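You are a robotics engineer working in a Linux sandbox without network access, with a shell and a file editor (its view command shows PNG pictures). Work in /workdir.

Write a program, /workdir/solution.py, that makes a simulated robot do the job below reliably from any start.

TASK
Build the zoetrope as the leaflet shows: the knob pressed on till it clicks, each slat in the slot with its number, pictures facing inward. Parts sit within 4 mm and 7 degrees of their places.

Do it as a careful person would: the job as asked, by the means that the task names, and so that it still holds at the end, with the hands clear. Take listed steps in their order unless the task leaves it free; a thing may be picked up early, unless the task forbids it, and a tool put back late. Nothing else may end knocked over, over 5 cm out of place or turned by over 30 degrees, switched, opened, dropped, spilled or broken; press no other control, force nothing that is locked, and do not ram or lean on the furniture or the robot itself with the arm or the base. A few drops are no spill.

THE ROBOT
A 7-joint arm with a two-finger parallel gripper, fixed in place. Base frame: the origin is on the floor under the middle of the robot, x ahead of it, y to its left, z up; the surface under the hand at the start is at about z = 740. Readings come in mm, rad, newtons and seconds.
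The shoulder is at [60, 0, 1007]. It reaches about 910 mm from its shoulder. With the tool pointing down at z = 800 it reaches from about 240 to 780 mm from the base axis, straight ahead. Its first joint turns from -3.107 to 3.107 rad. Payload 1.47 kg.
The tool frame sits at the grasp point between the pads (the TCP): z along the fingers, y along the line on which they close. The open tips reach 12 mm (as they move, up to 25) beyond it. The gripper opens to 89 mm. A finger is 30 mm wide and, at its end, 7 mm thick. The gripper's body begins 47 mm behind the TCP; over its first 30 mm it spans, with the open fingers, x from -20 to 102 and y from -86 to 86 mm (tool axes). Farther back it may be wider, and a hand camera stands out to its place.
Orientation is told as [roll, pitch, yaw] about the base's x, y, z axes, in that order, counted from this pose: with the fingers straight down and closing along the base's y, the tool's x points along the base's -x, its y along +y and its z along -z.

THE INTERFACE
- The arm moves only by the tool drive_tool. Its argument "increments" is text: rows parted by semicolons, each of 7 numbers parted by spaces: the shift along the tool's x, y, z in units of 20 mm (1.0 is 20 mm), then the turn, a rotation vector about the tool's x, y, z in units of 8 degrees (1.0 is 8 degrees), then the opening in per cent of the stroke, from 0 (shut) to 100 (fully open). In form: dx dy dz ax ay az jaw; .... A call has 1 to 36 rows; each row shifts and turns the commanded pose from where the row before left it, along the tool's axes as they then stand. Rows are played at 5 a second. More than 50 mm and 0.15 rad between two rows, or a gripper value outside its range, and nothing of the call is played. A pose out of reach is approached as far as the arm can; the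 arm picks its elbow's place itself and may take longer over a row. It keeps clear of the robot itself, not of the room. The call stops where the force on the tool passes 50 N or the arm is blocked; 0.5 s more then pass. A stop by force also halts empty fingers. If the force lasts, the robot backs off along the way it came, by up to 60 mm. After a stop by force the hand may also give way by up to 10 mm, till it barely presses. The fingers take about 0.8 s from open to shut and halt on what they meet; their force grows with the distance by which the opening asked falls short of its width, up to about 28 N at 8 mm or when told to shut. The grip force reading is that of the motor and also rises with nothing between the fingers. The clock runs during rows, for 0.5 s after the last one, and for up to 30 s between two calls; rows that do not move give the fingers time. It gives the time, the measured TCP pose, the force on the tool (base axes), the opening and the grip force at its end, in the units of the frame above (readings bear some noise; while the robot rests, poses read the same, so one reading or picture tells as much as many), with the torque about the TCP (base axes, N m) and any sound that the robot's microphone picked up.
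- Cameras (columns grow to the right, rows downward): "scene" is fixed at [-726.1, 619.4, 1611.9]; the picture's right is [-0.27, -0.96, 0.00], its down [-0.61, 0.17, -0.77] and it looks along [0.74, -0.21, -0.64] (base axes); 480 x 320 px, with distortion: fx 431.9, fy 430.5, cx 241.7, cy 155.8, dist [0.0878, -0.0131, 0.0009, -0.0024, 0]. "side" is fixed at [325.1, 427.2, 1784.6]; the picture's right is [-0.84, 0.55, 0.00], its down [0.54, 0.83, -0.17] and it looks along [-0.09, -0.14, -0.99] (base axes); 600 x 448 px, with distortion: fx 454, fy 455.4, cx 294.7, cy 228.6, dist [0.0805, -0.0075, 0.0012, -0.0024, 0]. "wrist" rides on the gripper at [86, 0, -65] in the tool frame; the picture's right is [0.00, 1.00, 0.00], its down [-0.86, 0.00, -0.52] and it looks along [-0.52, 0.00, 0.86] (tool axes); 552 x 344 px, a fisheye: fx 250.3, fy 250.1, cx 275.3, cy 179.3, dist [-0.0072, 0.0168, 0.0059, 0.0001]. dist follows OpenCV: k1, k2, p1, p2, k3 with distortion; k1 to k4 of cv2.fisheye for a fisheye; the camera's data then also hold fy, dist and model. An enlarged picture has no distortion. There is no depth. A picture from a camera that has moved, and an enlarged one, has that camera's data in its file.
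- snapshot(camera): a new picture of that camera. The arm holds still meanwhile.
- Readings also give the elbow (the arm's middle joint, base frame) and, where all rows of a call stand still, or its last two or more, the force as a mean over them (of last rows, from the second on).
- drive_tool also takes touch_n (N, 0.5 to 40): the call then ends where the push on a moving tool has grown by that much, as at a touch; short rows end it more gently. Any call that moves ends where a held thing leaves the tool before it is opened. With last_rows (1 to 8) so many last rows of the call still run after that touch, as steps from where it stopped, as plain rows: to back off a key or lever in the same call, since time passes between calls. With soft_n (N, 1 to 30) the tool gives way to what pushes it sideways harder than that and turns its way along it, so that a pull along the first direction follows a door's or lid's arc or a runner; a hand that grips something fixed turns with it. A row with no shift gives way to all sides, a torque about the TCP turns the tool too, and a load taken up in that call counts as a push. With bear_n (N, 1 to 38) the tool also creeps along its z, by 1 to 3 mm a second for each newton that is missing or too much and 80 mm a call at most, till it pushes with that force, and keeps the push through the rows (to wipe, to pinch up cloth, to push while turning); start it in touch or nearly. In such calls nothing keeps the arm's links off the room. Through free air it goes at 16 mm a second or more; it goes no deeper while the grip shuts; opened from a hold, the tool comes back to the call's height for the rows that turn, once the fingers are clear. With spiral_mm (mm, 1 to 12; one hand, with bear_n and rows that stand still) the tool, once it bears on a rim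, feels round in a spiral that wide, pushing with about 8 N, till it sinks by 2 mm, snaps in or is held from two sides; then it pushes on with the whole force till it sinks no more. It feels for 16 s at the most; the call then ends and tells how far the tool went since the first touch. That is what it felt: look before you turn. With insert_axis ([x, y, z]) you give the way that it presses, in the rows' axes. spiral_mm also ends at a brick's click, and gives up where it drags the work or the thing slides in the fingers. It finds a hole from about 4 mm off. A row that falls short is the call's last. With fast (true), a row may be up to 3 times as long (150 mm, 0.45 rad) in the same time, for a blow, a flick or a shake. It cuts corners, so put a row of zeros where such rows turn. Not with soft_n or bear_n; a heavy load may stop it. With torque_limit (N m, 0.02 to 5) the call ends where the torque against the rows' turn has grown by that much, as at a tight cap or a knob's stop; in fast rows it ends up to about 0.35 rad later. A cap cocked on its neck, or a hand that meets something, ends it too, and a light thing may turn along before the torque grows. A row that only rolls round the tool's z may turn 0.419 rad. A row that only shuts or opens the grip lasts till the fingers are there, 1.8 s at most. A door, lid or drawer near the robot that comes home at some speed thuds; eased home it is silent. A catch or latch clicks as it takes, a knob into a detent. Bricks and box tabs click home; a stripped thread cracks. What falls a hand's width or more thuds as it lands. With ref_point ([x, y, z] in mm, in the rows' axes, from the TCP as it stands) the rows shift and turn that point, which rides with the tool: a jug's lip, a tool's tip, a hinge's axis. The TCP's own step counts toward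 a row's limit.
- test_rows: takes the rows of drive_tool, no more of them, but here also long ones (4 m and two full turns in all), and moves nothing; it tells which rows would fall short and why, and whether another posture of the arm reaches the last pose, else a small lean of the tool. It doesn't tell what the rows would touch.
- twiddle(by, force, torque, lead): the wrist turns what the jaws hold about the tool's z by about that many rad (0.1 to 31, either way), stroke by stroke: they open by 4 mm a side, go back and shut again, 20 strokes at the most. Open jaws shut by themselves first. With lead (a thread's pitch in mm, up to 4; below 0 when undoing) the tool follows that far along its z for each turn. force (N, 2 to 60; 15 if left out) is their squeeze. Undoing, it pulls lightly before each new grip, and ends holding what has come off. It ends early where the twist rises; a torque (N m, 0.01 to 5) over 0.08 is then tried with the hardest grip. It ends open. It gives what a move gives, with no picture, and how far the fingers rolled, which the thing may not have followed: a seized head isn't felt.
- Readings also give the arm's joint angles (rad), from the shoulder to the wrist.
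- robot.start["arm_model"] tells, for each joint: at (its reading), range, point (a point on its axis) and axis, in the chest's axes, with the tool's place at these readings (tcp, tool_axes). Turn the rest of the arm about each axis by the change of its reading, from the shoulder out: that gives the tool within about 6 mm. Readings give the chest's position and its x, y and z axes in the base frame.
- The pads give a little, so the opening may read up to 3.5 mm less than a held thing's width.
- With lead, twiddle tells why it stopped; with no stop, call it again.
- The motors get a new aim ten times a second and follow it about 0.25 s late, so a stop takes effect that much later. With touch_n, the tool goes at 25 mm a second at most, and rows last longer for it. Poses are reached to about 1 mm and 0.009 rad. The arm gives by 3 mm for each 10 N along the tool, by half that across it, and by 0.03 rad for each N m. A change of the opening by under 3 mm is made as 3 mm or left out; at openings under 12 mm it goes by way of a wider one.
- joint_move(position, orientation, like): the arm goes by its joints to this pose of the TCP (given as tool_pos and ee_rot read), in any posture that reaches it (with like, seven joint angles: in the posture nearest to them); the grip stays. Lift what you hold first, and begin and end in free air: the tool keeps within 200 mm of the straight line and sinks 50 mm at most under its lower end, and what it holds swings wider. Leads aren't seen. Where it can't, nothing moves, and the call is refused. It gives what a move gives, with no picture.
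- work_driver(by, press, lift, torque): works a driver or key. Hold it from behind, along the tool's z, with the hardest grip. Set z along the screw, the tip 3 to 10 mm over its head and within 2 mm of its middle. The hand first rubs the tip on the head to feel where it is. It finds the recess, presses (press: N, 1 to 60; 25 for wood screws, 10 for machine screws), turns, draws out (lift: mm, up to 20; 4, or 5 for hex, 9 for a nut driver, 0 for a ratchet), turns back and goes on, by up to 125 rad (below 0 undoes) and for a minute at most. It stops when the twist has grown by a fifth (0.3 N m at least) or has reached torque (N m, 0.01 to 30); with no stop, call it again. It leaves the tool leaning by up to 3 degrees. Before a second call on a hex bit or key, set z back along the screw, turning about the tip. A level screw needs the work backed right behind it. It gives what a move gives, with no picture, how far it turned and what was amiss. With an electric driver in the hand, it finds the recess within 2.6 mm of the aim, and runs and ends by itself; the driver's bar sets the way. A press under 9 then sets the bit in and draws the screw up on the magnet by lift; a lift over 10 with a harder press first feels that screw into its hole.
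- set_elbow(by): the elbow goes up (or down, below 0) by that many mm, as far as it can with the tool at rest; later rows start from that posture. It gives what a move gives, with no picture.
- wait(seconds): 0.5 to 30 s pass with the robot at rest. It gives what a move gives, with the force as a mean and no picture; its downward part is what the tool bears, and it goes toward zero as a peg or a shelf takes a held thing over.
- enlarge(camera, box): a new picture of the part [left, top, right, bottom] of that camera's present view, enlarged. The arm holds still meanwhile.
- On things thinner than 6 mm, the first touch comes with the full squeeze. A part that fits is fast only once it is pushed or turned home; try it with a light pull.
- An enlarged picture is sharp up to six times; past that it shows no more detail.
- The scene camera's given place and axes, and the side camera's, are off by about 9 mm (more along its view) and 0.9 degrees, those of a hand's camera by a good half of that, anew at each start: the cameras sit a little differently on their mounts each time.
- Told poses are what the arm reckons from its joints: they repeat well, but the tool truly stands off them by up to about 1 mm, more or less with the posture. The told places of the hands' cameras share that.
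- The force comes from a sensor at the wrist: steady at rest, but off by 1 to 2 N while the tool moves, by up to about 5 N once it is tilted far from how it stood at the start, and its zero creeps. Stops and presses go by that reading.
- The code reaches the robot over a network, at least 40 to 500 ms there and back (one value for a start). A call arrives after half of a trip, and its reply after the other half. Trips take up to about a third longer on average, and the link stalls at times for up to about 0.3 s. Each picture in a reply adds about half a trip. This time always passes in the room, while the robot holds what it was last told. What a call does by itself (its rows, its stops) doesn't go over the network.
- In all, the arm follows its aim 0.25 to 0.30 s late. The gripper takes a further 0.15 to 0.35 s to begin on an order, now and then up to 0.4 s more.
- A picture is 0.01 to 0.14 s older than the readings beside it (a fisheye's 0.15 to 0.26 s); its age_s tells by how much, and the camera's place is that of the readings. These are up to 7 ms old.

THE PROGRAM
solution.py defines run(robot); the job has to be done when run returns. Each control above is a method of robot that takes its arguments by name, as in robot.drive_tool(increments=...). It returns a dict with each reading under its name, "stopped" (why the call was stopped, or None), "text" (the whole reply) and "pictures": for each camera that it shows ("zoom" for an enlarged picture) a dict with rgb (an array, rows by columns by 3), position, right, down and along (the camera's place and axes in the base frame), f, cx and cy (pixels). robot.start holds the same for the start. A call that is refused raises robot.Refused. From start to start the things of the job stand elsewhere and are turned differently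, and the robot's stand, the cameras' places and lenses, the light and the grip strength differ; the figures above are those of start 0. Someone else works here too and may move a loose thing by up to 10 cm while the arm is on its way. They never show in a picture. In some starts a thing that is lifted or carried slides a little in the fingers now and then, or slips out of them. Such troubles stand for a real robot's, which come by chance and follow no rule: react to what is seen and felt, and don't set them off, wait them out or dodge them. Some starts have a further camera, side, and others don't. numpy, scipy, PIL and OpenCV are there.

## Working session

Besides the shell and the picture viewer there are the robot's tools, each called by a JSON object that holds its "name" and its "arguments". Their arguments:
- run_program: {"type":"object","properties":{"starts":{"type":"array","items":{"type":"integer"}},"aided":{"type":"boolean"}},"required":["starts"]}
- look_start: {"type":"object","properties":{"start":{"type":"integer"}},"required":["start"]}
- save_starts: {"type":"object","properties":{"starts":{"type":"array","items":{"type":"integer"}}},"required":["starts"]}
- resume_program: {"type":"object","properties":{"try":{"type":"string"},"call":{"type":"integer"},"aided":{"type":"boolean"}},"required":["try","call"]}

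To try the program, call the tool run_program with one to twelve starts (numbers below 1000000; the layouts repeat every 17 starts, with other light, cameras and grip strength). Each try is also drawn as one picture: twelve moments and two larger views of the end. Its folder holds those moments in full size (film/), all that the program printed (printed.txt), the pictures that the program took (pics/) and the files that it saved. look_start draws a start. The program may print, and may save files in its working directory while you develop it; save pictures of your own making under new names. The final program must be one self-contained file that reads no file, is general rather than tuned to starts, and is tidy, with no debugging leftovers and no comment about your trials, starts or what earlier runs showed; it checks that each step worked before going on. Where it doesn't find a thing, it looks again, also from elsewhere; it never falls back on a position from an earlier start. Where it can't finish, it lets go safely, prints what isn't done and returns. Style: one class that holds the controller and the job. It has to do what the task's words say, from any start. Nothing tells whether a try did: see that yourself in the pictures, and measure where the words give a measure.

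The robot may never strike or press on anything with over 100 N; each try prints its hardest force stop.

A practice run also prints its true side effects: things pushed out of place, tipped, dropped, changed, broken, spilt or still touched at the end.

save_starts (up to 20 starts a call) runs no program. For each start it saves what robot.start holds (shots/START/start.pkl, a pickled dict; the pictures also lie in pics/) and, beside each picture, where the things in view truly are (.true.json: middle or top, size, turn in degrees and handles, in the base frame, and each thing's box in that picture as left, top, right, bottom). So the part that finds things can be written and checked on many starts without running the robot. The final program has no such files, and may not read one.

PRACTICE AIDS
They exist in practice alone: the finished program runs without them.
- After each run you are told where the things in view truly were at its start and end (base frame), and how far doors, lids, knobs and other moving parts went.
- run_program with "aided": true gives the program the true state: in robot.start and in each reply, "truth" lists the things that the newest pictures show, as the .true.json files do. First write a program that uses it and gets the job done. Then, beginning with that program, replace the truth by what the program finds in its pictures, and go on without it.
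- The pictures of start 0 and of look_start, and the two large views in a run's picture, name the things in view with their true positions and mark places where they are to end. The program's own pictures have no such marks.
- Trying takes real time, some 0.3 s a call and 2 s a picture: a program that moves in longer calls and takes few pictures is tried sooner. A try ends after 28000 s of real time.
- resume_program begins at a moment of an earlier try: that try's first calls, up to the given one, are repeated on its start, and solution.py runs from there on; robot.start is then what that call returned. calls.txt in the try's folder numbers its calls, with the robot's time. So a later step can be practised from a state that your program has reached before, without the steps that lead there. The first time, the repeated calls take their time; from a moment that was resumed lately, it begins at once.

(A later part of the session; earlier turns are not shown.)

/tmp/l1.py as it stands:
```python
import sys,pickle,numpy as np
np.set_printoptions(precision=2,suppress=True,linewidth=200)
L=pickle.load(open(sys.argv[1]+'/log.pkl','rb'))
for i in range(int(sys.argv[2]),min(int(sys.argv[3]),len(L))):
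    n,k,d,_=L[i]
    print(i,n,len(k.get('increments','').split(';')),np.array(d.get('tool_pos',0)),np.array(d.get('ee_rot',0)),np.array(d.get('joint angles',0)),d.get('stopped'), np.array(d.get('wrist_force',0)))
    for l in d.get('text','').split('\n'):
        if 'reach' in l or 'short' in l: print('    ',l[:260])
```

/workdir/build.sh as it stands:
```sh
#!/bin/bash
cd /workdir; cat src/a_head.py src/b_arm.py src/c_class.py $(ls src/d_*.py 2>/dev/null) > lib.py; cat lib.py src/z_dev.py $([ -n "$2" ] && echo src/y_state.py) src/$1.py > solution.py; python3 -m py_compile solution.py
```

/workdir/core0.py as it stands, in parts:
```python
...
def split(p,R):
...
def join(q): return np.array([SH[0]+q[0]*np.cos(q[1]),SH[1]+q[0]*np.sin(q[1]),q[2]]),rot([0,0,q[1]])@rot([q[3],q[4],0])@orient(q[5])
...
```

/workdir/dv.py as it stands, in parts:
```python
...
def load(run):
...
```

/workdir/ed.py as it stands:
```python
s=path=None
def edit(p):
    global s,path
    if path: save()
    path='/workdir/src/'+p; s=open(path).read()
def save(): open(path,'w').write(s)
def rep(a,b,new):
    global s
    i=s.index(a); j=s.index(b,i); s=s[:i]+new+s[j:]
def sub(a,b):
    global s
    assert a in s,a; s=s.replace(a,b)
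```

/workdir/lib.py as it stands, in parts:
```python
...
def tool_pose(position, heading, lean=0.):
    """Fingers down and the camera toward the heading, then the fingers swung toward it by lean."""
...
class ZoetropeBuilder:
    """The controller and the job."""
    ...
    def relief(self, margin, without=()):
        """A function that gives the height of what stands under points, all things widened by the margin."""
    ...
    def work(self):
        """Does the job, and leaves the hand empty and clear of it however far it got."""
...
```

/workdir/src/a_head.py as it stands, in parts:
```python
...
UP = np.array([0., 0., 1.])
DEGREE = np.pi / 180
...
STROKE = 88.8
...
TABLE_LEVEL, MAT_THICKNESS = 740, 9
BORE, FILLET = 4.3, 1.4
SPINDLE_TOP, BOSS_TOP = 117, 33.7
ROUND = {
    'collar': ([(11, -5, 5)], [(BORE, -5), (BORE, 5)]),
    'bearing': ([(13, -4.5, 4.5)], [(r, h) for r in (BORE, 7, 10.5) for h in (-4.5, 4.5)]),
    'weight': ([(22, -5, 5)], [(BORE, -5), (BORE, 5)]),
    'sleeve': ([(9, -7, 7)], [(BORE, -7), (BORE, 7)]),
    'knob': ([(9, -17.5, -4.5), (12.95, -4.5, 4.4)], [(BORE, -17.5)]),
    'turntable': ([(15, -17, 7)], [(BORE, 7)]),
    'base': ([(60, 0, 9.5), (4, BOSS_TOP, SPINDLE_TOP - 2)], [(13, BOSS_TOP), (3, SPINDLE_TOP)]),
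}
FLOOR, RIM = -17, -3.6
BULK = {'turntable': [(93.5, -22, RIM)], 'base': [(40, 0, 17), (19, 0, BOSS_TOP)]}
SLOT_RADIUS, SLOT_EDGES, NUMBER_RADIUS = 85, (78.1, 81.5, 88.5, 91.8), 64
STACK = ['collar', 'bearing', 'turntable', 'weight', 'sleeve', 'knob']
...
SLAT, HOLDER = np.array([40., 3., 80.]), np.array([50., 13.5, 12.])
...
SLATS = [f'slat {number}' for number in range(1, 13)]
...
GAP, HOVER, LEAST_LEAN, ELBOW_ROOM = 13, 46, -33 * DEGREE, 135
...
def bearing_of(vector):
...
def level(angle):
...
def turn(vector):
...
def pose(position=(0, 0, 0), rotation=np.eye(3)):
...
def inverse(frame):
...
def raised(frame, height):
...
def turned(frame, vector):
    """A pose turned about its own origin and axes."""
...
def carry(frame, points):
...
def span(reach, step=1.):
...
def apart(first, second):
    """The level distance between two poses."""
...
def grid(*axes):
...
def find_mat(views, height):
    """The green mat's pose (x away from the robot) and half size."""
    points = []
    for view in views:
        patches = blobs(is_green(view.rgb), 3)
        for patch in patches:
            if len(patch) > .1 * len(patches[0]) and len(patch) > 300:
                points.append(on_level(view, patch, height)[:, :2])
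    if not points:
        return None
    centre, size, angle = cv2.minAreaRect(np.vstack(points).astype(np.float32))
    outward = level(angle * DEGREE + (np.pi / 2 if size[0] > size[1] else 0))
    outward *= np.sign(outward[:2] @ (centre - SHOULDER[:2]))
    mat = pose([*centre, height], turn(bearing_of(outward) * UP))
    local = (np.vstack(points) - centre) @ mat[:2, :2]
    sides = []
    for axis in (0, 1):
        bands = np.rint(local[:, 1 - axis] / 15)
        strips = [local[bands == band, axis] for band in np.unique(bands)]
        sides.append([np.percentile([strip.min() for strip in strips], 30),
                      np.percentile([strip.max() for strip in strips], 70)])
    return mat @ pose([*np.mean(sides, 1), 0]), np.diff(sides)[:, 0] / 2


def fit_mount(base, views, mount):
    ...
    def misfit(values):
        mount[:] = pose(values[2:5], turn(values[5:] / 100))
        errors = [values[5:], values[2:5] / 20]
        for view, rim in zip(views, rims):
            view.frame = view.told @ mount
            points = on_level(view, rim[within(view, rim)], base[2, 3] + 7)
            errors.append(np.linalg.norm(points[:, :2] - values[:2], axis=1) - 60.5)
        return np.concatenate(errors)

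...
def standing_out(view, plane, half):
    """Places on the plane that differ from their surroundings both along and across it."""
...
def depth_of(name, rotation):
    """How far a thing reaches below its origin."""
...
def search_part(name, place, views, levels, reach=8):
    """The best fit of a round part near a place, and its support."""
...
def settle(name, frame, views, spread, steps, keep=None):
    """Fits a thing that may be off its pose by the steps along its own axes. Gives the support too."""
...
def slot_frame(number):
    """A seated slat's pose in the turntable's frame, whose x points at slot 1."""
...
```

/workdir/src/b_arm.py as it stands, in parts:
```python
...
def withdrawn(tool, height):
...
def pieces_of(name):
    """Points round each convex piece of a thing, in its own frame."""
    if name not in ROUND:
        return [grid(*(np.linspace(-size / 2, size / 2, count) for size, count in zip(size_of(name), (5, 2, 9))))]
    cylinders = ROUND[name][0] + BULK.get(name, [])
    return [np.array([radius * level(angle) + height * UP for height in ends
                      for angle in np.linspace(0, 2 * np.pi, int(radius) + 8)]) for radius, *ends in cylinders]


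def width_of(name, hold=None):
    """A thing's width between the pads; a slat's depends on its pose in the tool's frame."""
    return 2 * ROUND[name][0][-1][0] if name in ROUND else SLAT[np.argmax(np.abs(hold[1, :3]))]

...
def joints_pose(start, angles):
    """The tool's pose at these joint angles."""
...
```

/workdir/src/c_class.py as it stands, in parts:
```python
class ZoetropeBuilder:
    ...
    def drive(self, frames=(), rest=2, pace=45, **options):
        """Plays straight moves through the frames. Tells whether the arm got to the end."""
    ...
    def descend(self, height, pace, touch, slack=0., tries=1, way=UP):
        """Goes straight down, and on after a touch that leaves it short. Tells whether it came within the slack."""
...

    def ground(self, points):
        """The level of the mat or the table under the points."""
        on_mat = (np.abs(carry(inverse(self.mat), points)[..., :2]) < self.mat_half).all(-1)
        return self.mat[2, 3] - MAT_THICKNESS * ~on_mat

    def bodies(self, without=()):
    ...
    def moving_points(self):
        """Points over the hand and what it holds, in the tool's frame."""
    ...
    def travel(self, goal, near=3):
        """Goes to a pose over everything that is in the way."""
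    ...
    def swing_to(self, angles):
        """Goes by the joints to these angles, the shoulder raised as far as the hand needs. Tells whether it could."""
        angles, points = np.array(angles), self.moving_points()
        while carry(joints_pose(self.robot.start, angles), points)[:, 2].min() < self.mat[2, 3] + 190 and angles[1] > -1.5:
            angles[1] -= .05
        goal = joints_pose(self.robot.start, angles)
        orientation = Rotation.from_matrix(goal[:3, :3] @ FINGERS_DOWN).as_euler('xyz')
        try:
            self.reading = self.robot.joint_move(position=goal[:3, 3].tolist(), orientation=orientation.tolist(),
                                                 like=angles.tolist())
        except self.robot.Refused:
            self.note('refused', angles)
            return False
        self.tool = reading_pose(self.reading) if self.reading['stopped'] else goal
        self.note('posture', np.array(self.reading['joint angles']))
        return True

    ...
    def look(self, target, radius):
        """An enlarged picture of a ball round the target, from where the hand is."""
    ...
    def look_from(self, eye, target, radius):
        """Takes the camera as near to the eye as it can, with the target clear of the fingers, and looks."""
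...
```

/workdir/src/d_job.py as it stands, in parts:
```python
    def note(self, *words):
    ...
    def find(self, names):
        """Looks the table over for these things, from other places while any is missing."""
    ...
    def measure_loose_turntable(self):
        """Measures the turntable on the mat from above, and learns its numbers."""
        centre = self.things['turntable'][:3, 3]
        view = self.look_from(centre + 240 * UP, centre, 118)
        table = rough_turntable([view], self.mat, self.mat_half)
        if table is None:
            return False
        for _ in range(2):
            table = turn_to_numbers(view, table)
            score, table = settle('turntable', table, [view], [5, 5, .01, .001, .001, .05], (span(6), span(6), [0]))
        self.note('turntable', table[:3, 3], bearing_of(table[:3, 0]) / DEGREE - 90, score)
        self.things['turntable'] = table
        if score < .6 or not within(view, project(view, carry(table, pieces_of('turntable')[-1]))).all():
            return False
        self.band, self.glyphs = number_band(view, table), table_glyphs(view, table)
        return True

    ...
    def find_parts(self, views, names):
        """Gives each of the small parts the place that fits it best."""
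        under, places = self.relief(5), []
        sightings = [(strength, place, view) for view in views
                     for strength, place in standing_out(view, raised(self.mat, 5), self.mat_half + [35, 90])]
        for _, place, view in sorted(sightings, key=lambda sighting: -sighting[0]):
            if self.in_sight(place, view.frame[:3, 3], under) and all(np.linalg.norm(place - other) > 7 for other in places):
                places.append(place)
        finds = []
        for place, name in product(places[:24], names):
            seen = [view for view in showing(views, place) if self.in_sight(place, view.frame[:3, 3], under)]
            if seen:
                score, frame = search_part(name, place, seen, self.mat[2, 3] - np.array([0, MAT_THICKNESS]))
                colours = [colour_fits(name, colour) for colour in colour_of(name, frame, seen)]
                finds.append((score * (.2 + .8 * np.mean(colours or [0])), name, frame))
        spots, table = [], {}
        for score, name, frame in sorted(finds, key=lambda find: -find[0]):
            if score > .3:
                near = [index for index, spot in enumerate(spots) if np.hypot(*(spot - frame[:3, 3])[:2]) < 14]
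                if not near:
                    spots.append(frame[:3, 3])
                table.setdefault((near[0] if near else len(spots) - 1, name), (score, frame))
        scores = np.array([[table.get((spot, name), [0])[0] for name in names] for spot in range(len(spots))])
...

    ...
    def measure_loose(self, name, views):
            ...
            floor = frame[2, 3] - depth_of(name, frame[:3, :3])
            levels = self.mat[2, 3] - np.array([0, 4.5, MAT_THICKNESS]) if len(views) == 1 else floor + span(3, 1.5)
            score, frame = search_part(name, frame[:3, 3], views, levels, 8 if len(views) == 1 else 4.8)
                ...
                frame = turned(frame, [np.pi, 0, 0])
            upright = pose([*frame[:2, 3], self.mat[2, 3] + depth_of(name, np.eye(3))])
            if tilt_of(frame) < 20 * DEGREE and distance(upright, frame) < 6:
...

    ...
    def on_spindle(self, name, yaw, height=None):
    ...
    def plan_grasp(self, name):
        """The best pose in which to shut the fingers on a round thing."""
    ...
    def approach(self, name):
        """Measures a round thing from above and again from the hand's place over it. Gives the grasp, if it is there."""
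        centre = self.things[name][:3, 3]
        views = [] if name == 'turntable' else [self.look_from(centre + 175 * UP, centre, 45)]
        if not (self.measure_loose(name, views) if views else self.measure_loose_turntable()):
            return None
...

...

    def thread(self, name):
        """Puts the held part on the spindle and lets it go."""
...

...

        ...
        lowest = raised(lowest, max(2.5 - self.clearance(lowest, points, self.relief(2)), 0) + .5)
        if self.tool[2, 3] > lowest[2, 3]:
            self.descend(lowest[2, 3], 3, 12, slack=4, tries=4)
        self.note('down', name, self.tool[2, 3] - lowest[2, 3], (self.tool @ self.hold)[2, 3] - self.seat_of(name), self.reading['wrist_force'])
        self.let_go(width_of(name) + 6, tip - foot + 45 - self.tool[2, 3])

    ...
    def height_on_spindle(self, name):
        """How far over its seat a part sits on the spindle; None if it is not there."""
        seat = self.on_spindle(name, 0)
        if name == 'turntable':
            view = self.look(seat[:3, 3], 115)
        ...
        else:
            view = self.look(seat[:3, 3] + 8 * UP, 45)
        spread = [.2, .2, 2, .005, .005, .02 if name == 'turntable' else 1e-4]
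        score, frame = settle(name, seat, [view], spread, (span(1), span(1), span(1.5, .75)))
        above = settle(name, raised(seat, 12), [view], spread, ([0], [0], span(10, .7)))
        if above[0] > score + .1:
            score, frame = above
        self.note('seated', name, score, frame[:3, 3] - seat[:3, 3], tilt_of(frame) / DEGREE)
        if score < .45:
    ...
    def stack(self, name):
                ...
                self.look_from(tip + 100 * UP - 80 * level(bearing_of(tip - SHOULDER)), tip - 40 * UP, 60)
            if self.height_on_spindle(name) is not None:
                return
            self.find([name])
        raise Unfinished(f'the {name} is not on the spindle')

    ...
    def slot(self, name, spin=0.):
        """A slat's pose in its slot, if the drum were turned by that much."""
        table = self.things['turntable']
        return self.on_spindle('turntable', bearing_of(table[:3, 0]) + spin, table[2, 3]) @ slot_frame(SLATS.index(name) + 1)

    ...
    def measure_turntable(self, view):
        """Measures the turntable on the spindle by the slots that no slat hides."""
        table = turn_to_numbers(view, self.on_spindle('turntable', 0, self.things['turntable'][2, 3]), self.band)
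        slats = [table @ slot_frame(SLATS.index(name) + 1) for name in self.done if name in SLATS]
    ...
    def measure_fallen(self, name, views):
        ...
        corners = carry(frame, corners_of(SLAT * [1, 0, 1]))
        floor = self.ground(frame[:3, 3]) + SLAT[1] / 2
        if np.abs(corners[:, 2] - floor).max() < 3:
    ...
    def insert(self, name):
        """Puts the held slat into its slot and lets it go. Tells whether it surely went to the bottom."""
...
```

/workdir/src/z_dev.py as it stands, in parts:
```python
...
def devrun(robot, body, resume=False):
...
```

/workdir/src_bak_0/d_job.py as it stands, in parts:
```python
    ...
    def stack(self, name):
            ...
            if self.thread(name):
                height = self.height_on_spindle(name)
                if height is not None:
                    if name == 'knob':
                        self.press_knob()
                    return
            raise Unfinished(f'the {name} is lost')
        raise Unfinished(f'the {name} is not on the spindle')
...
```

```bash
cd /workdir; python3 /tmp/l1.py runs/016_start18 134 147 | cut -c1-150; python3 /tmp/l1.py runs/016_start44 468 492 | grep -v enlarge | cut -c1-150; python3 /tmp/l1.py runs/016_start25 30 36 | cut -c1-150
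```

```text
134 drive_tool 2 [ 71.8 425.8 810. ] [-0.01  0.89 -1.89] [ 1.22  0.52  0.65  2.8   0.68 -1.13 -0.23] None [ 0.3 -1.1  0.4]
135 drive_tool 12 [ 71.4 425.8 770.3] [-0.01  0.89 -1.89] [ 1.26  0.72  0.56  2.74  0.59 -1.27 -0.21] None [ 0.2 -1.   0.5]
136 drive_tool 4 [ 71.3 425.7 770.4] [-0.01  0.89 -1.89] [ 1.26  0.72  0.56  2.74  0.59 -1.27 -0.21] None [ 0.2 -1.1  0.5]
137 drive_tool 4 [ 71.  425.4 802.3] [-0.01  0.89 -1.89] [ 1.23  0.56  0.63  2.79  0.66 -1.16 -0.23] None [ 0.2 -1.1  0.3]
138 drive_tool 14 [168.9 459.3 808.8] [-0.   -0.31 -2.09] [ 0.94  1.17  0.87  1.06  2.49 -1.48 -2.5 ] None [-0.6  0.  -0.5]
139 drive_tool 7 [169.1 459.3 928.3] [-0.   -0.31 -2.09] [ 1.21  0.94  0.25  0.86  3.04 -1.66 -2.8 ] None [-0.5 -0.2 -0.5]
     out of reach, approached as far as the arm can: row 4 (row 4: joint 5, 6 at its end (1 is at the shoulder); short by 33.0 mm and 0.0 rad)
140 joint_move 1 [169.9 463.9 975.4] [-0.02 -0.21 -2.09] [ 1.19  0.84  0.28  0.87  3.02 -1.65 -2.78] None [-0.7  0.  -0.4]
141 joint_move 1 [ 350.7  576.6 1057.5] [ 0.09  0.84 -2.41] [ 1.23  0.58  0.21  1.17  2.27 -0.91 -2.08] None [-0.3  0.4  1.4]
142 joint_move 1 [ 344.8  665.4 1200.1] [-0.42  1.3  -2.54] [ 1.27  0.38  0.14  1.39  1.7  -0.36 -1.55] None [ 0.3 -0.6 -0.2]
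143 joint_move 1 [ 306.7  685.8 1231. ] [-0.6   1.33 -2.52] [ 1.24  0.32  0.17  1.44  1.58 -0.18 -1.47] None [ 0.4 -1.9 -0.6]
144 joint_move 1 [ 217.7  693.2 1244.8] [-0.51  1.26 -2.09] [ 1.27  0.19  0.12  1.59  1.2   0.19 -1.11] None [ 0.9 -2.  -1.3]
145 joint_move 1 [ 157.6  408.7 1037.6] [ 0.   0.  -1.8] [ 1.27 -0.2   0.06  2.05  0.01  1.29 -0.01] None [-0.2 -0.2  0.3]
146 drive_tool 13 [168.9 458.7 808.6] [-0.   -0.32 -2.09] [ 1.31  0.44 -0.01  1.9   0.09  1.11  0.2 ] None [-0.6  0.  -0.7]
468 drive_tool 19 [273.9 403.5 828.1] [ 0.   -0.52 -0.5 ] [ 1.72  0.28 -0.45  2.2  -0.52  0.87 -1.  ] None [0.6 0.3 0.5]
469 drive_tool 2 [273.9 403.5 828.1] [ 0.   -0.52 -0.5 ] [ 1.72  0.28 -0.45  2.2  -0.52  0.87 -1.  ] None [0.5 0.5 0.5]
470 drive_tool 14 [274.6 403.7 782.1] [ 0.   -0.53 -0.5 ] [ 1.7   0.39 -0.43  2.2  -0.52  0.76 -0.95] None [0.7 0.5 0.1]
471 drive_tool 10 [273.9 404.4 775.9] [ 0.   -0.53 -0.5 ] [ 1.69  0.41 -0.43  2.2  -0.52  0.75 -0.94] stopped in row 9: the force on the tool changed 
472 drive_tool 4 [273.5 404.6 777.3] [ 0.   -0.53 -0.49] [ 1.69  0.41 -0.42  2.2  -0.52  0.76 -0.95] None [-1.2 -0.7  5.3]
473 drive_tool 4 [273.9 403.9 808.2] [ 0.   -0.53 -0.49] [ 1.69  0.33 -0.42  2.2  -0.53  0.83 -0.97] None [0.5 0.6 0.2]
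474 drive_tool 1 [274.  403.8 808. ] [ 0.   -0.53 -0.49] [ 1.69  0.33 -0.42  2.2  -0.53  0.83 -0.97] None [0.7 0.5 0.1]
475 drive_tool 28 [422.4 218.2 826.5] [-0.    1.05 -2.36] [-1.31  1.03  1.35  2.69 -3.05  0.43  1.83] None [0.1 0.9 0.3]
476 drive_tool 6 [422.4 218.1 999.7] [-0.    1.05 -2.36] [-1.84  0.72  2.08  2.63 -2.3   0.    1.58] None [0.3 0.7 0.5]
477 drive_tool 7 [422.6 218.8 826.6] [-0.    1.05 -2.36] [-1.36  1.19  1.31  2.7  -2.94  0.46  1.55] None [0.4 0.7 0.3]
479 drive_tool 6 [424.  218.  816.6] [ 0.01  1.04 -2.35] [-1.35  1.25  1.26  2.68 -2.93  0.47  1.47] None [0.4 0.8 0.2]
480 drive_tool 19 [424.4 218.4 796.8] [ 0.01  1.04 -2.35] [-1.35  1.34  1.18  2.67 -2.97  0.5   1.39] None [0.3 0.9 0.4]
481 drive_tool 4 [424.4 218.3 796.8] [ 0.01  1.04 -2.35] [-1.35  1.34  1.18  2.67 -2.97  0.5   1.39] None [0.3 0.9 0.6]
482 drive_tool 6 [423.6 218.4 856.4] [ 0.01  1.04 -2.35] [-1.43  1.21  1.4   2.72 -2.74  0.44  1.38] None [0.3 0.7 0.4]
483 drive_tool 21 [539.8 234.3 893.6] [ 0.    0.   -1.48] [ 0.66  0.91 -0.51  0.98 -2.73 -1.33  1.72] None [0.9 0.2 0. ]
484 drive_tool 5 [538.3 233.7 986.4] [ 0.01  0.   -1.49] [ 0.5   0.97 -0.21  0.53 -2.97 -1.64  1.88] None [ 0.9  0.4 -0.3]
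     out of reach, approached as far as the arm can: row 3 (row 3: joint 5, 6 at its end (1 is at the shoulder); short by 12.0 mm and 0.0 rad)
485 joint_move 1 [538.5 233.9 986.7] [ 0.01  0.   -1.48] [ 0.5   0.97 -0.21  0.54 -2.97 -1.64  1.88] None [0.9 0.3 0.5]
486 joint_move 1 [ 437.1  185.  1038.1] [ 0.    0.   -2.69] [ 0.46 -0.2  -0.01  2.05 -0.01  1.29  0.  ] None [1.1 0.4 0.2]
487 drive_tool 13 [539.2 233.6 892.4] [-0.    0.   -1.49] [ 0.44  0.29  0.02  1.9  -0.01  0.96 -1.19] None [0.7 0.5 0. ]
489 drive_tool 10 [451.8 248.9 882.7] [-0.12 -0.   -0.78] [ 0.45  0.17  0.14  2.07 -0.06  1.02 -1.75] None [ 1.   0.2 -0.1]
491 drive_tool 2 [454.8 249.  882.4] [-0.13 -0.01 -0.78] [ 0.45  0.18  0.14  2.05 -0.07  1.03 -1.74] None [ 0.9  0.3 -0.1]
30 drive_tool 6 [ 214.  -141.4  870.3] [-0.01  0.73 -2.48] [-0.81 -0.72 -0.66  2.97  0.29  1.09 -2.11] None [ 0.   0.  -0.1]
31 enlarge 1 0 0 0 None 0
32 drive_tool 5 [ 199.5 -165.1  870.7] [ 0.01  0.73 -2.6 ] [-0.88 -0.72 -0.7   2.96  0.28  1.06 -2.1 ] None [-0.2  0.1 -0.1]
     out of reach, approached as far as the arm can: row 2 (row 2: the arm would meet the robot's body; short by 22.0 mm and 0.105 rad)
33 enlarge 1 0 0 0 None 0
34 drive_tool 6 [ 186.6 -242.7  869.4] [-0.    0.73 -2.85] [-0.81 -0.52 -0.81  2.83  0.43  0.93 -2.1 ] None [ 0.   0.  -0.3]
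35 enlarge 1 0 0 0 None 0
```

```bash
cd /workdir; cat > /tmp/d1.py <<'E'
import sys,pickle,glob,numpy as np,re
for run in sorted(glob.glob('runs/01[0-6]*')):
    try: L=pickle.load(open(run+'/log.pkl','rb'))
    except Exception: continue
    t0=None; picks=[]; out=[]
    for i,(n,k,d,_) in enumerate(L):
        if 'opening' not in d or n!='drive_tool': continue
        rows=k['increments'].split(';'); jaw=float(rows[-1].split()[-1])
        if jaw==0 and d['opening']>2 and t0 is None: t0=d['t']; p0=np.array(d['tool_pos']); w=d['opening']; picks.append(w); last=d['t']
        elif t0 is not None and (jaw>0): t0=None
        elif t0 is not None and ('left the tool' in d['text'] or d['opening']<1):
            out.append('drop w=%.0f pick#%d t=%.1f..%.1f d=%s'%(w,len(picks),last-t0,d['t']-t0,np.round(np.array(d['tool_pos'])-p0))); t0=None
        last=d['t']
    try: N=open(run+'/notes.txt').read()
    except Exception: N=''
    sl=[m.group(1)+':'+m.group(2) for m in re.finditer(r'hold (slat \d+) \[\s*\S+\s+\S+\s+(\S+?)\s*\]',N) if abs(float(m.group(2)))>2.5]
    rs=[m.group(1)+':'+m.group(2) for m in re.finditer(r'hold (\w+) \S+ \S+ \[(.*?)\]',N) if m.group(1)!='slat' and np.abs(np.array(m.group(2).split(),float)).max()>2.5]
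    print(run[5:],len(picks),out,sl,rs)
E
python3 /tmp/d1.py | cut -c1-260
```

```text
010_start13 3 [] [] []
010_start3 3 [] [] []
010_start6 6 [] [] []
010_start7 4 [] [] []
011_start14 4 [] [] []
011_start3 9 [] [] []
011_start6 4 [] [] ['turntable:-2.51 -0.71 -0.28']
011_start7 4 ['drop w=42 pick#4 t=1.5..2.8 d=[130.  17.  90.]'] [] ['weight:-6.36  0.17 -8.83']
012_start3 1 [] [] []
013_start13 19 [] [] []
013_start3 13 ['drop w=25 pick#2 t=1.6..3.4 d=[188.  10. 133.]', 'drop w=3 pick#12 t=0.0..1.4 d=[ 0. -0. 32.]'] [] []
013_start4 13 ['drop w=3 pick#13 t=1.6..4.8 d=[-64. 163. 146.]'] [] []
013_start5 1 [] [] []
014_start14 11 ['drop w=3 pick#11 t=0.0..1.3 d=[ 0.  0. 31.]'] [] []
014_start3 4 [] [] ['turntable:2.78 1.93 5.09']
014_start6 12 [] [] []
014_start7 15 ['drop w=3 pick#5 t=1.5..3.3 d=[-26.  11. 124.]'] [] []
015_start17 17 [] [] []
015_start20 14 [] [] []
015_start22 16 [] [] []
015_start27 1 [] [] []
016_start18 23 [] ['slat 8:2.8'] []
016_start19 2 [] [] []
016_start25 21 [] [] []
016_start26 22 [] [] []
016_start28 22 [] [] []
016_start29 22 [] [] []
016_start32 22 [] ['slat 2:-4.6', 'slat 3:2.8', 'slat 6:2.8', 'slat 12:2.8', 'slat 9:2.8'] []
016_start44 28 ['drop w=3 pick#8 t=1.6..3.0 d=[-4. 20. 97.]', 'drop w=3 pick#20 t=1.6..4.9 d=[-112.    5.  110.]'] ['slat 2:2.8', 'slat 5:2.8', 'slat 10:2.6', 'slat 8:2.8'] []
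```

```bash
cd /workdir; cat > /tmp/e3.py <<'E'
import sys; sys.path.insert(0,'/workdir')
from ed import *
edit('c_class.py')
rep('''        """Goes by the joints to these angles''','''        orientation = Rotation''','''        """Goes by the joints to about these angles, well over the table. Tells whether it could."""
        goal = joints_pose(self.robot.start, np.array(angles))
        goal = raised(goal, max(self.mat[2, 3] + 235 - carry(goal, self.moving_points())[:, 2].min(), 0))
''')
sub("like=angles.tolist())","like=list(map(float, angles)))")
sub('''        except self.robot.Refused:
            self.note('refused', angles)''','''        except self.robot.Refused as why:
            self.note('refused', np.array(angles), str(why)[:150])''')
sub('''    def ground(self, points):
        """The level of the mat or the table under the points."""
        on_mat = (np.abs(carry(inverse(self.mat), points)[..., :2]) < self.mat_half).all(-1)
        return self.mat[2, 3] - MAT_THICKNESS * ~on_mat
''','''    def floors(self, place):
        """The levels on which a thing may rest there, the likeliest first: turntable, base, mat or table."""
        off_axis = np.hypot(*(place - self.things['base'][:3, 3])[:2])
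        if 'turntable' in self.done and off_axis < SLOT_EDGES[-1] and place[2] > self.mat[2, 3] + BOSS_TOP:
            return self.things['turntable'][2, 3] + np.linspace(FLOOR, RIM, 4)
        if off_axis < BASE_RADIUS:
            return self.mat[2, 3] + np.array([13, 9, 17, 5])
        on_mat = (np.abs(carry(inverse(self.mat), place)[:2]) < self.mat_half).all()
        return self.mat[2, 3] - np.linspace(0, MAT_THICKNESS, 3)[::1 if on_mat else -1]
''')
save()
edit('a_head.py')
sub("SPINDLE_TOP, BOSS_TOP = 117, 33.7","SPINDLE_TOP, BOSS_TOP, BASE_RADIUS = 117, 33.7, 60")
sub("'base': ([(60, 0, 9.5)","'base': ([(BASE_RADIUS, 0, 9.5)")
sub("axis=1) - 60.5)","axis=1) - BASE_RADIUS - .5)")
save()
edit('b_arm.py')
sub('''    cylinders = ROUND[name][0] + BULK.get(name, [])
    return [np.array([radius * level(angle) + height * UP for height in ends
                      for angle in np.linspace(0, 2 * np.pi, int(radius) + 8)]) for radius, *ends in cylinders]
''','''    cylinders = ROUND[name][0] + BULK.get(name, [])
    pieces = [np.array([radius * level(angle) + height * UP for height in ends
                        for angle in np.linspace(0, 2 * np.pi, int(radius) + 8)]) for radius, *ends in cylinders]
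    if name == 'turntable':
        pieces[-1][:, 2] = np.minimum(pieces[-1][:, 2], FLOOR)
        pieces += [grid(SLOT_EDGES[::3], span(24, 48), (FLOOR, RIM)) @ turn(angle * UP) for angle in np.arange(12) * np.pi / 6]
    return pieces
''')
save()
edit('d_job.py')
sub("carry(table, pieces_of('turntable')[-1])","carry(table, np.vstack(pieces_of('turntable')))")
sub('''        sightings = [(strength, place, view) for view in views
                     for strength, place in standing_out(view, raised(self.mat, 5), self.mat_half + [35, 90])]
''','''        areas = [(raised(self.mat, 5), self.mat_half + margin)]
        if thorough:
            axis = carry(self.things['base'], SPINDLE_TOP * UP)
            areas.append((pose([*axis[:2], self.floors(axis)[0] + 7]), np.full(2, SLOT_RADIUS)))
        sightings = [(strength, place, view) for view, area in product(views, areas) for strength, place in standing_out(view, *area)]
''')
sub("self.mat_half + margin)]","self.mat_half + [35, 90])]")
sub("        if thorough:\n","        if len(names) == 1:\n")
sub("product(places[:24], names):","product(places[:24 + 24 * (len(names) == 1)], names):")
sub("search_part(name, place, seen, self.mat[2, 3] - np.array([0, MAT_THICKNESS]))","search_part(name, place, seen, self.floors(place)[::2])")
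sub("levels = self.mat[2, 3] - np.array([0, 4.5, MAT_THICKNESS]) if len(views) == 1 else floor + span(3, 1.5)","levels = self.floors(frame[:3, 3]) if len(views) == 1 else floor + span(3, 1.5)")
sub("upright = pose([*frame[:2, 3], self.mat[2, 3] + depth_of(name, np.eye(3))])","upright = pose([*frame[:2, 3], self.floors(frame[:3, 3])[0] + depth_of(name, np.eye(3))])")
sub("floor = self.ground(frame[:3, 3]) + SLAT[1] / 2","floor = self.floors(frame[:3, 3])[0] + SLAT[1] / 2")
sub('''        if self.tool[2, 3] > lowest[2, 3]:
            self.descend(lowest[2, 3], 3, 12, slack=4, tries=4)
''','''        if self.tool[2, 3] > lowest[2, 3] and not self.descend(lowest[2, 3], 3, 10, slack=3):
            self.twist_down(lowest[2, 3])
''')
sub('''    def thread(self, name):''','''    def twist_down(self, height):
        """Works a part that binds down the spindle, turning it to and fro."""
        axis = self.things['base']
        for touch in (12, 18, 26, 34):
            drops = np.arange(self.tool[2, 3] - height, 0, -2)[::-1]
            twists = np.resize([1, 0, -1, 0], len(drops))[::-1] * np.r_[np.full(len(drops) - 1, 5 * DEGREE), 0]
            frames = [turned(raised(axis, -drop), twist * UP) @ inverse(axis) @ self.tool for drop, twist in zip(drops, twists)]
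            finished = self.drive(frames, touch_n=touch)
            self.note('twist', touch, self.tool[2, 3] - height)
            if finished or self.tool[2, 3] < height + 3:
                return

    def thread(self, name):''')
sub('''twists = np.resize([1, 0, -1, 0], len(drops))[::-1] * np.r_[np.full(len(drops) - 1, 5 * DEGREE), 0]''','''twists = np.resize([0, 5, 0, -5], len(drops))[::-1] * DEGREE''')
sub('''        above = settle(name, raised(seat, 12), [view], spread, ([0], [0], span(10, .7)))
        if above[0] > score + .1:
            score, frame = above
''','''        for height in np.arange(12, tip - seat[2, 3] + 15, 20):
            above = settle(name, raised(seat, height), [view], spread, ([0], [0], span(10, .7)))
            if above[0] > score + .1:
                score, frame = above
''')
sub('''        seat = self.on_spindle(name, 0)
        if name == 'turntable':''','''        seat, tip = self.on_spindle(name, 0), self.things['base'][2, 3] + SPINDLE_TOP
        if name == 'turntable':''')
sub('''            view = self.look(seat[:3, 3] + 8 * UP, 45)''','''            view = self.look(np.r_[seat[:2, 3], (seat[2, 3] + 2 * tip) / 3], 52)''')
sub('''            if self.height_on_spindle(name) is not None:
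                return
            self.find([name])
''','''            height = self.height_on_spindle(name)
            if height is None:
                self.find([name])
            elif height < 12:
                return
''')
sub('''        centre = self.things[name][:3, 3]
        views = [] if name == 'turntable' else [self.look_from(centre + 175 * UP, centre, 45)]
''','''        centre, self.opening = self.things[name][:3, 3], width_of(name) + GAP
        if apart(self.things[name], self.things['base']) < 3:
            tool, frame = self.plan_grasp(name)
            self.travel(withdrawn(tool, 40))
            return tool, frame
        views = [] if name == 'turntable' else [self.look_from(centre + 175 * UP, centre, 45)]
''')
sub('''            return None
        self.opening = width_of(name) + GAP
        tool, frame''','''            return None
        tool, frame''')
sub('''        table = self.things['turntable']
        return self.on_spindle('turntable', bearing_of(table[:3, 0]) + spin, table[2, 3]) @ slot_frame(SLATS.index(name) + 1)''',
'''        yaw = bearing_of(self.things['turntable'][:3, 0]) + spin
        return self.on_spindle('turntable', yaw) @ slot_frame(SLATS.index(name) + 1)''')
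sub("self.on_spindle('turntable', 0, self.things['turntable'][2, 3])","self.on_spindle('turntable', 0)")
save()
E
python3 /tmp/e3.py; grep -n "ground(" src/[a-d]_*.py; grep -h "seated turntable" runs/01[3-6]*/notes.txt | cut -c1-80; grep -h "\] in slat" runs/016*/notes.txt | awk '{print $5}' | sort -n | awk '{a[NR]=$1} END{print NR,a[1],a[int(NR/10)],a[int(NR/2)],a[int(NR*.9)],a[NR-2],a[NR-1],a[NR]}'; grep -h "\] in slat" runs/016*/notes.txt | awk '{print $6}' | sort -n | awk '{a[NR]=$1} END{print NR,a[1],a[int(NR/10)],a[int(NR/2)],a[int(NR*.9)],a[NR-2],a[NR-1],a[NR]}'; grep -h "\] shows" runs/016*/notes.txt | awk '{print $5}' | sort -n | head -12 | tr '\n' ' '
```

```text
[111] seated turntable 0.66 [ 0.5  0.  -0.1] 0.20
[121] seated turntable 0.74 [ 0.33  0.06 -0.43] 0.17
[137] seated turntable 0.70 [ 0.05  0.35 -0.14] 0.24
[104] seated turntable 0.70 [-0.53  0.11 -0.3 ] 0.25
[118] seated turntable 0.74 [-0.11 -0.08 -0.46] 0.15
[116] seated turntable 0.72 [0.61 0.15 0.15] 0.20
[109] seated turntable 0.75 [ 0.25  0.16 -0.29] 0.22
[97] seated turntable 0.72 [-0.16  0.39 -0.23] 0.16
[109] seated turntable 0.71 [-0.26 -0.01 -0.29] 0.15
[121] seated turntable 0.73 [-0.1   0.39 -0.3 ] 0.37
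[113] seated turntable 0.74 [-0.19 -0.04  0.1 ] 0.19
[101] seated turntable 0.75 [ 0.03 -0.03 -0.05] 0.10
[97] seated turntable 0.72 [-0.14 -0.05 -0.47] 0.44
[111] seated turntable 0.73 [-0.12 -0.   -0.14] 0.10
[109] seated turntable 0.71 [ 0.56 -0.07  0.26] 0.22
[111] seated turntable 0.66 [-0.12 -0.41 -0.24] 0.13
[134] seated turntable 0.73 [-0.14  0.46 -0.6 ] 0.14
84 -3.98 -3.45 -2.83 0.81 3.20 4.30 5.32
84 -3.60 -2.36 -1.80 -0.94 2.65 5.70 6.73
0.40 0.44 0.44 0.46 0.48 0.48 0.49 0.49 0.51 0.51 0.51 0.51 
```

```bash
cd /workdir; cat > src/x_trouble.py <<'E'

def body(b):
    rng=np.random.default_rng(int(abs(b.tool[0,3]*b.tool[1,3])*1000)%100000+int(b.lens['rgb'].sum()%1000))
    left=set(rng.choice(STACK,NROUND,replace=False,p=np.array([1,1,1.5,2,2,2])/9.5))|set(rng.choice(SLATS,NSLAT,replace=False))
    left={str(n) for n in left}; b.note('PLAN',sorted(left)); real=b.robot; st={}
    class Faulty:
        start=real.start; Refused=real.Refused
        def __getattr__(s,n): return getattr(real,n)
        def drive_tool(s,increments,**k):
            if b.held in left:
                rows=increments.split(';'); now=b.reading['t']
                if b.held not in st: st[b.held]=now+rng.uniform(.3,4.6)
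                n=max(int((st[b.held]-now-.3)/.2)-2,0)
                if n<len(rows):
                    jaw=(width_of(b.held,b.hold)+7)/STROKE*100; left.remove(b.held)
                    rows=(rows+['0 0 0 0 0 0 0']*5)[:n+5]
                    rows[n:]=[r.rsplit(' ',1)[0]+' %.1f'%jaw for r in rows[n:]]
                    r=dict(real.drive_tool(increments=';'.join(rows))); r['text']+='\nleft the tool'; b.note('RELEASE',b.held); return r
            return real.drive_tool(increments=increments,**k)
    b.robot=Faulty(); b.work()
NROUND,NSLAT=2,4
def run(robot): devrun(robot, body)
E
./build.sh x_trouble; cat > /tmp/v9.py <<'E'
import sys; sys.path.insert(0,'/workdir')
from dv import *
s=pickle.load(open('/tmp/s13.pkl','rb'))
B=ZoetropeBuilder.__new__(ZoetropeBuilder); B.__dict__.update(s); B.note=print
class R:
    def drive_tool(s,increments,**k):
        print(np.array([r.split() for r in increments.split(';')],float)[:8]); return dict(text='',stopped=None,opening=30)
B.robot=R(); B.tool=tool_pose(B.things['base'][:3,3]+[3,0,130],.3,.2); t0=B.tool; B.twist_down(B.tool[2,3]-13); print(inverse(t0)@B.tool)
t=time.time(); u=B.relief(3); print(time.time()-t)
c=B.things['base'][:3,3]; print(u(c+np.outer(np.arange(0,110,5),[1,0,0])), B.floors(c+[40,0,60]),B.floors(c+[40,0,20]),B.floors(c+[140,0,20]))
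E
python3 /tmp/v9.py
```

```text
[[-0.01 -0.    0.05  0.   -0.    0.   15.77]
 [-0.02 -0.01  0.1   0.12  0.   -0.61 15.77]
 [-0.02  0.01  0.1  -0.12 -0.    0.61 15.77]
 [-0.02  0.01  0.1  -0.12 -0.    0.61 15.77]
 [-0.02 -0.01  0.1   0.12  0.   -0.61 15.77]
 [-0.02 -0.01  0.1   0.12  0.   -0.61 15.77]
 [-0.02  0.01  0.1  -0.12 -0.    0.61 15.77]
 [ 0.    0.    0.    0.    0.    0.   15.77]]
twist 12 0.0
[[ 1.   -0.    0.   -2.58]
 [-0.    1.   -0.   -0.  ]
 [ 0.    0.    1.   12.74]
 [ 0.    0.    0.    1.  ]]
0.02320575714111328
[878.62 878.62 878.62 878.62 840.71 840.71 806.33 806.33 806.33 806.33 806.33 806.33 806.33 806.33 806.33 886.33 886.33 886.33 886.33 886.33 748.73 748.73] [806.33 810.79 815.26 819.73] [761.73 757.73 765.73 753.73] [748.73 744.23 739.73]
```

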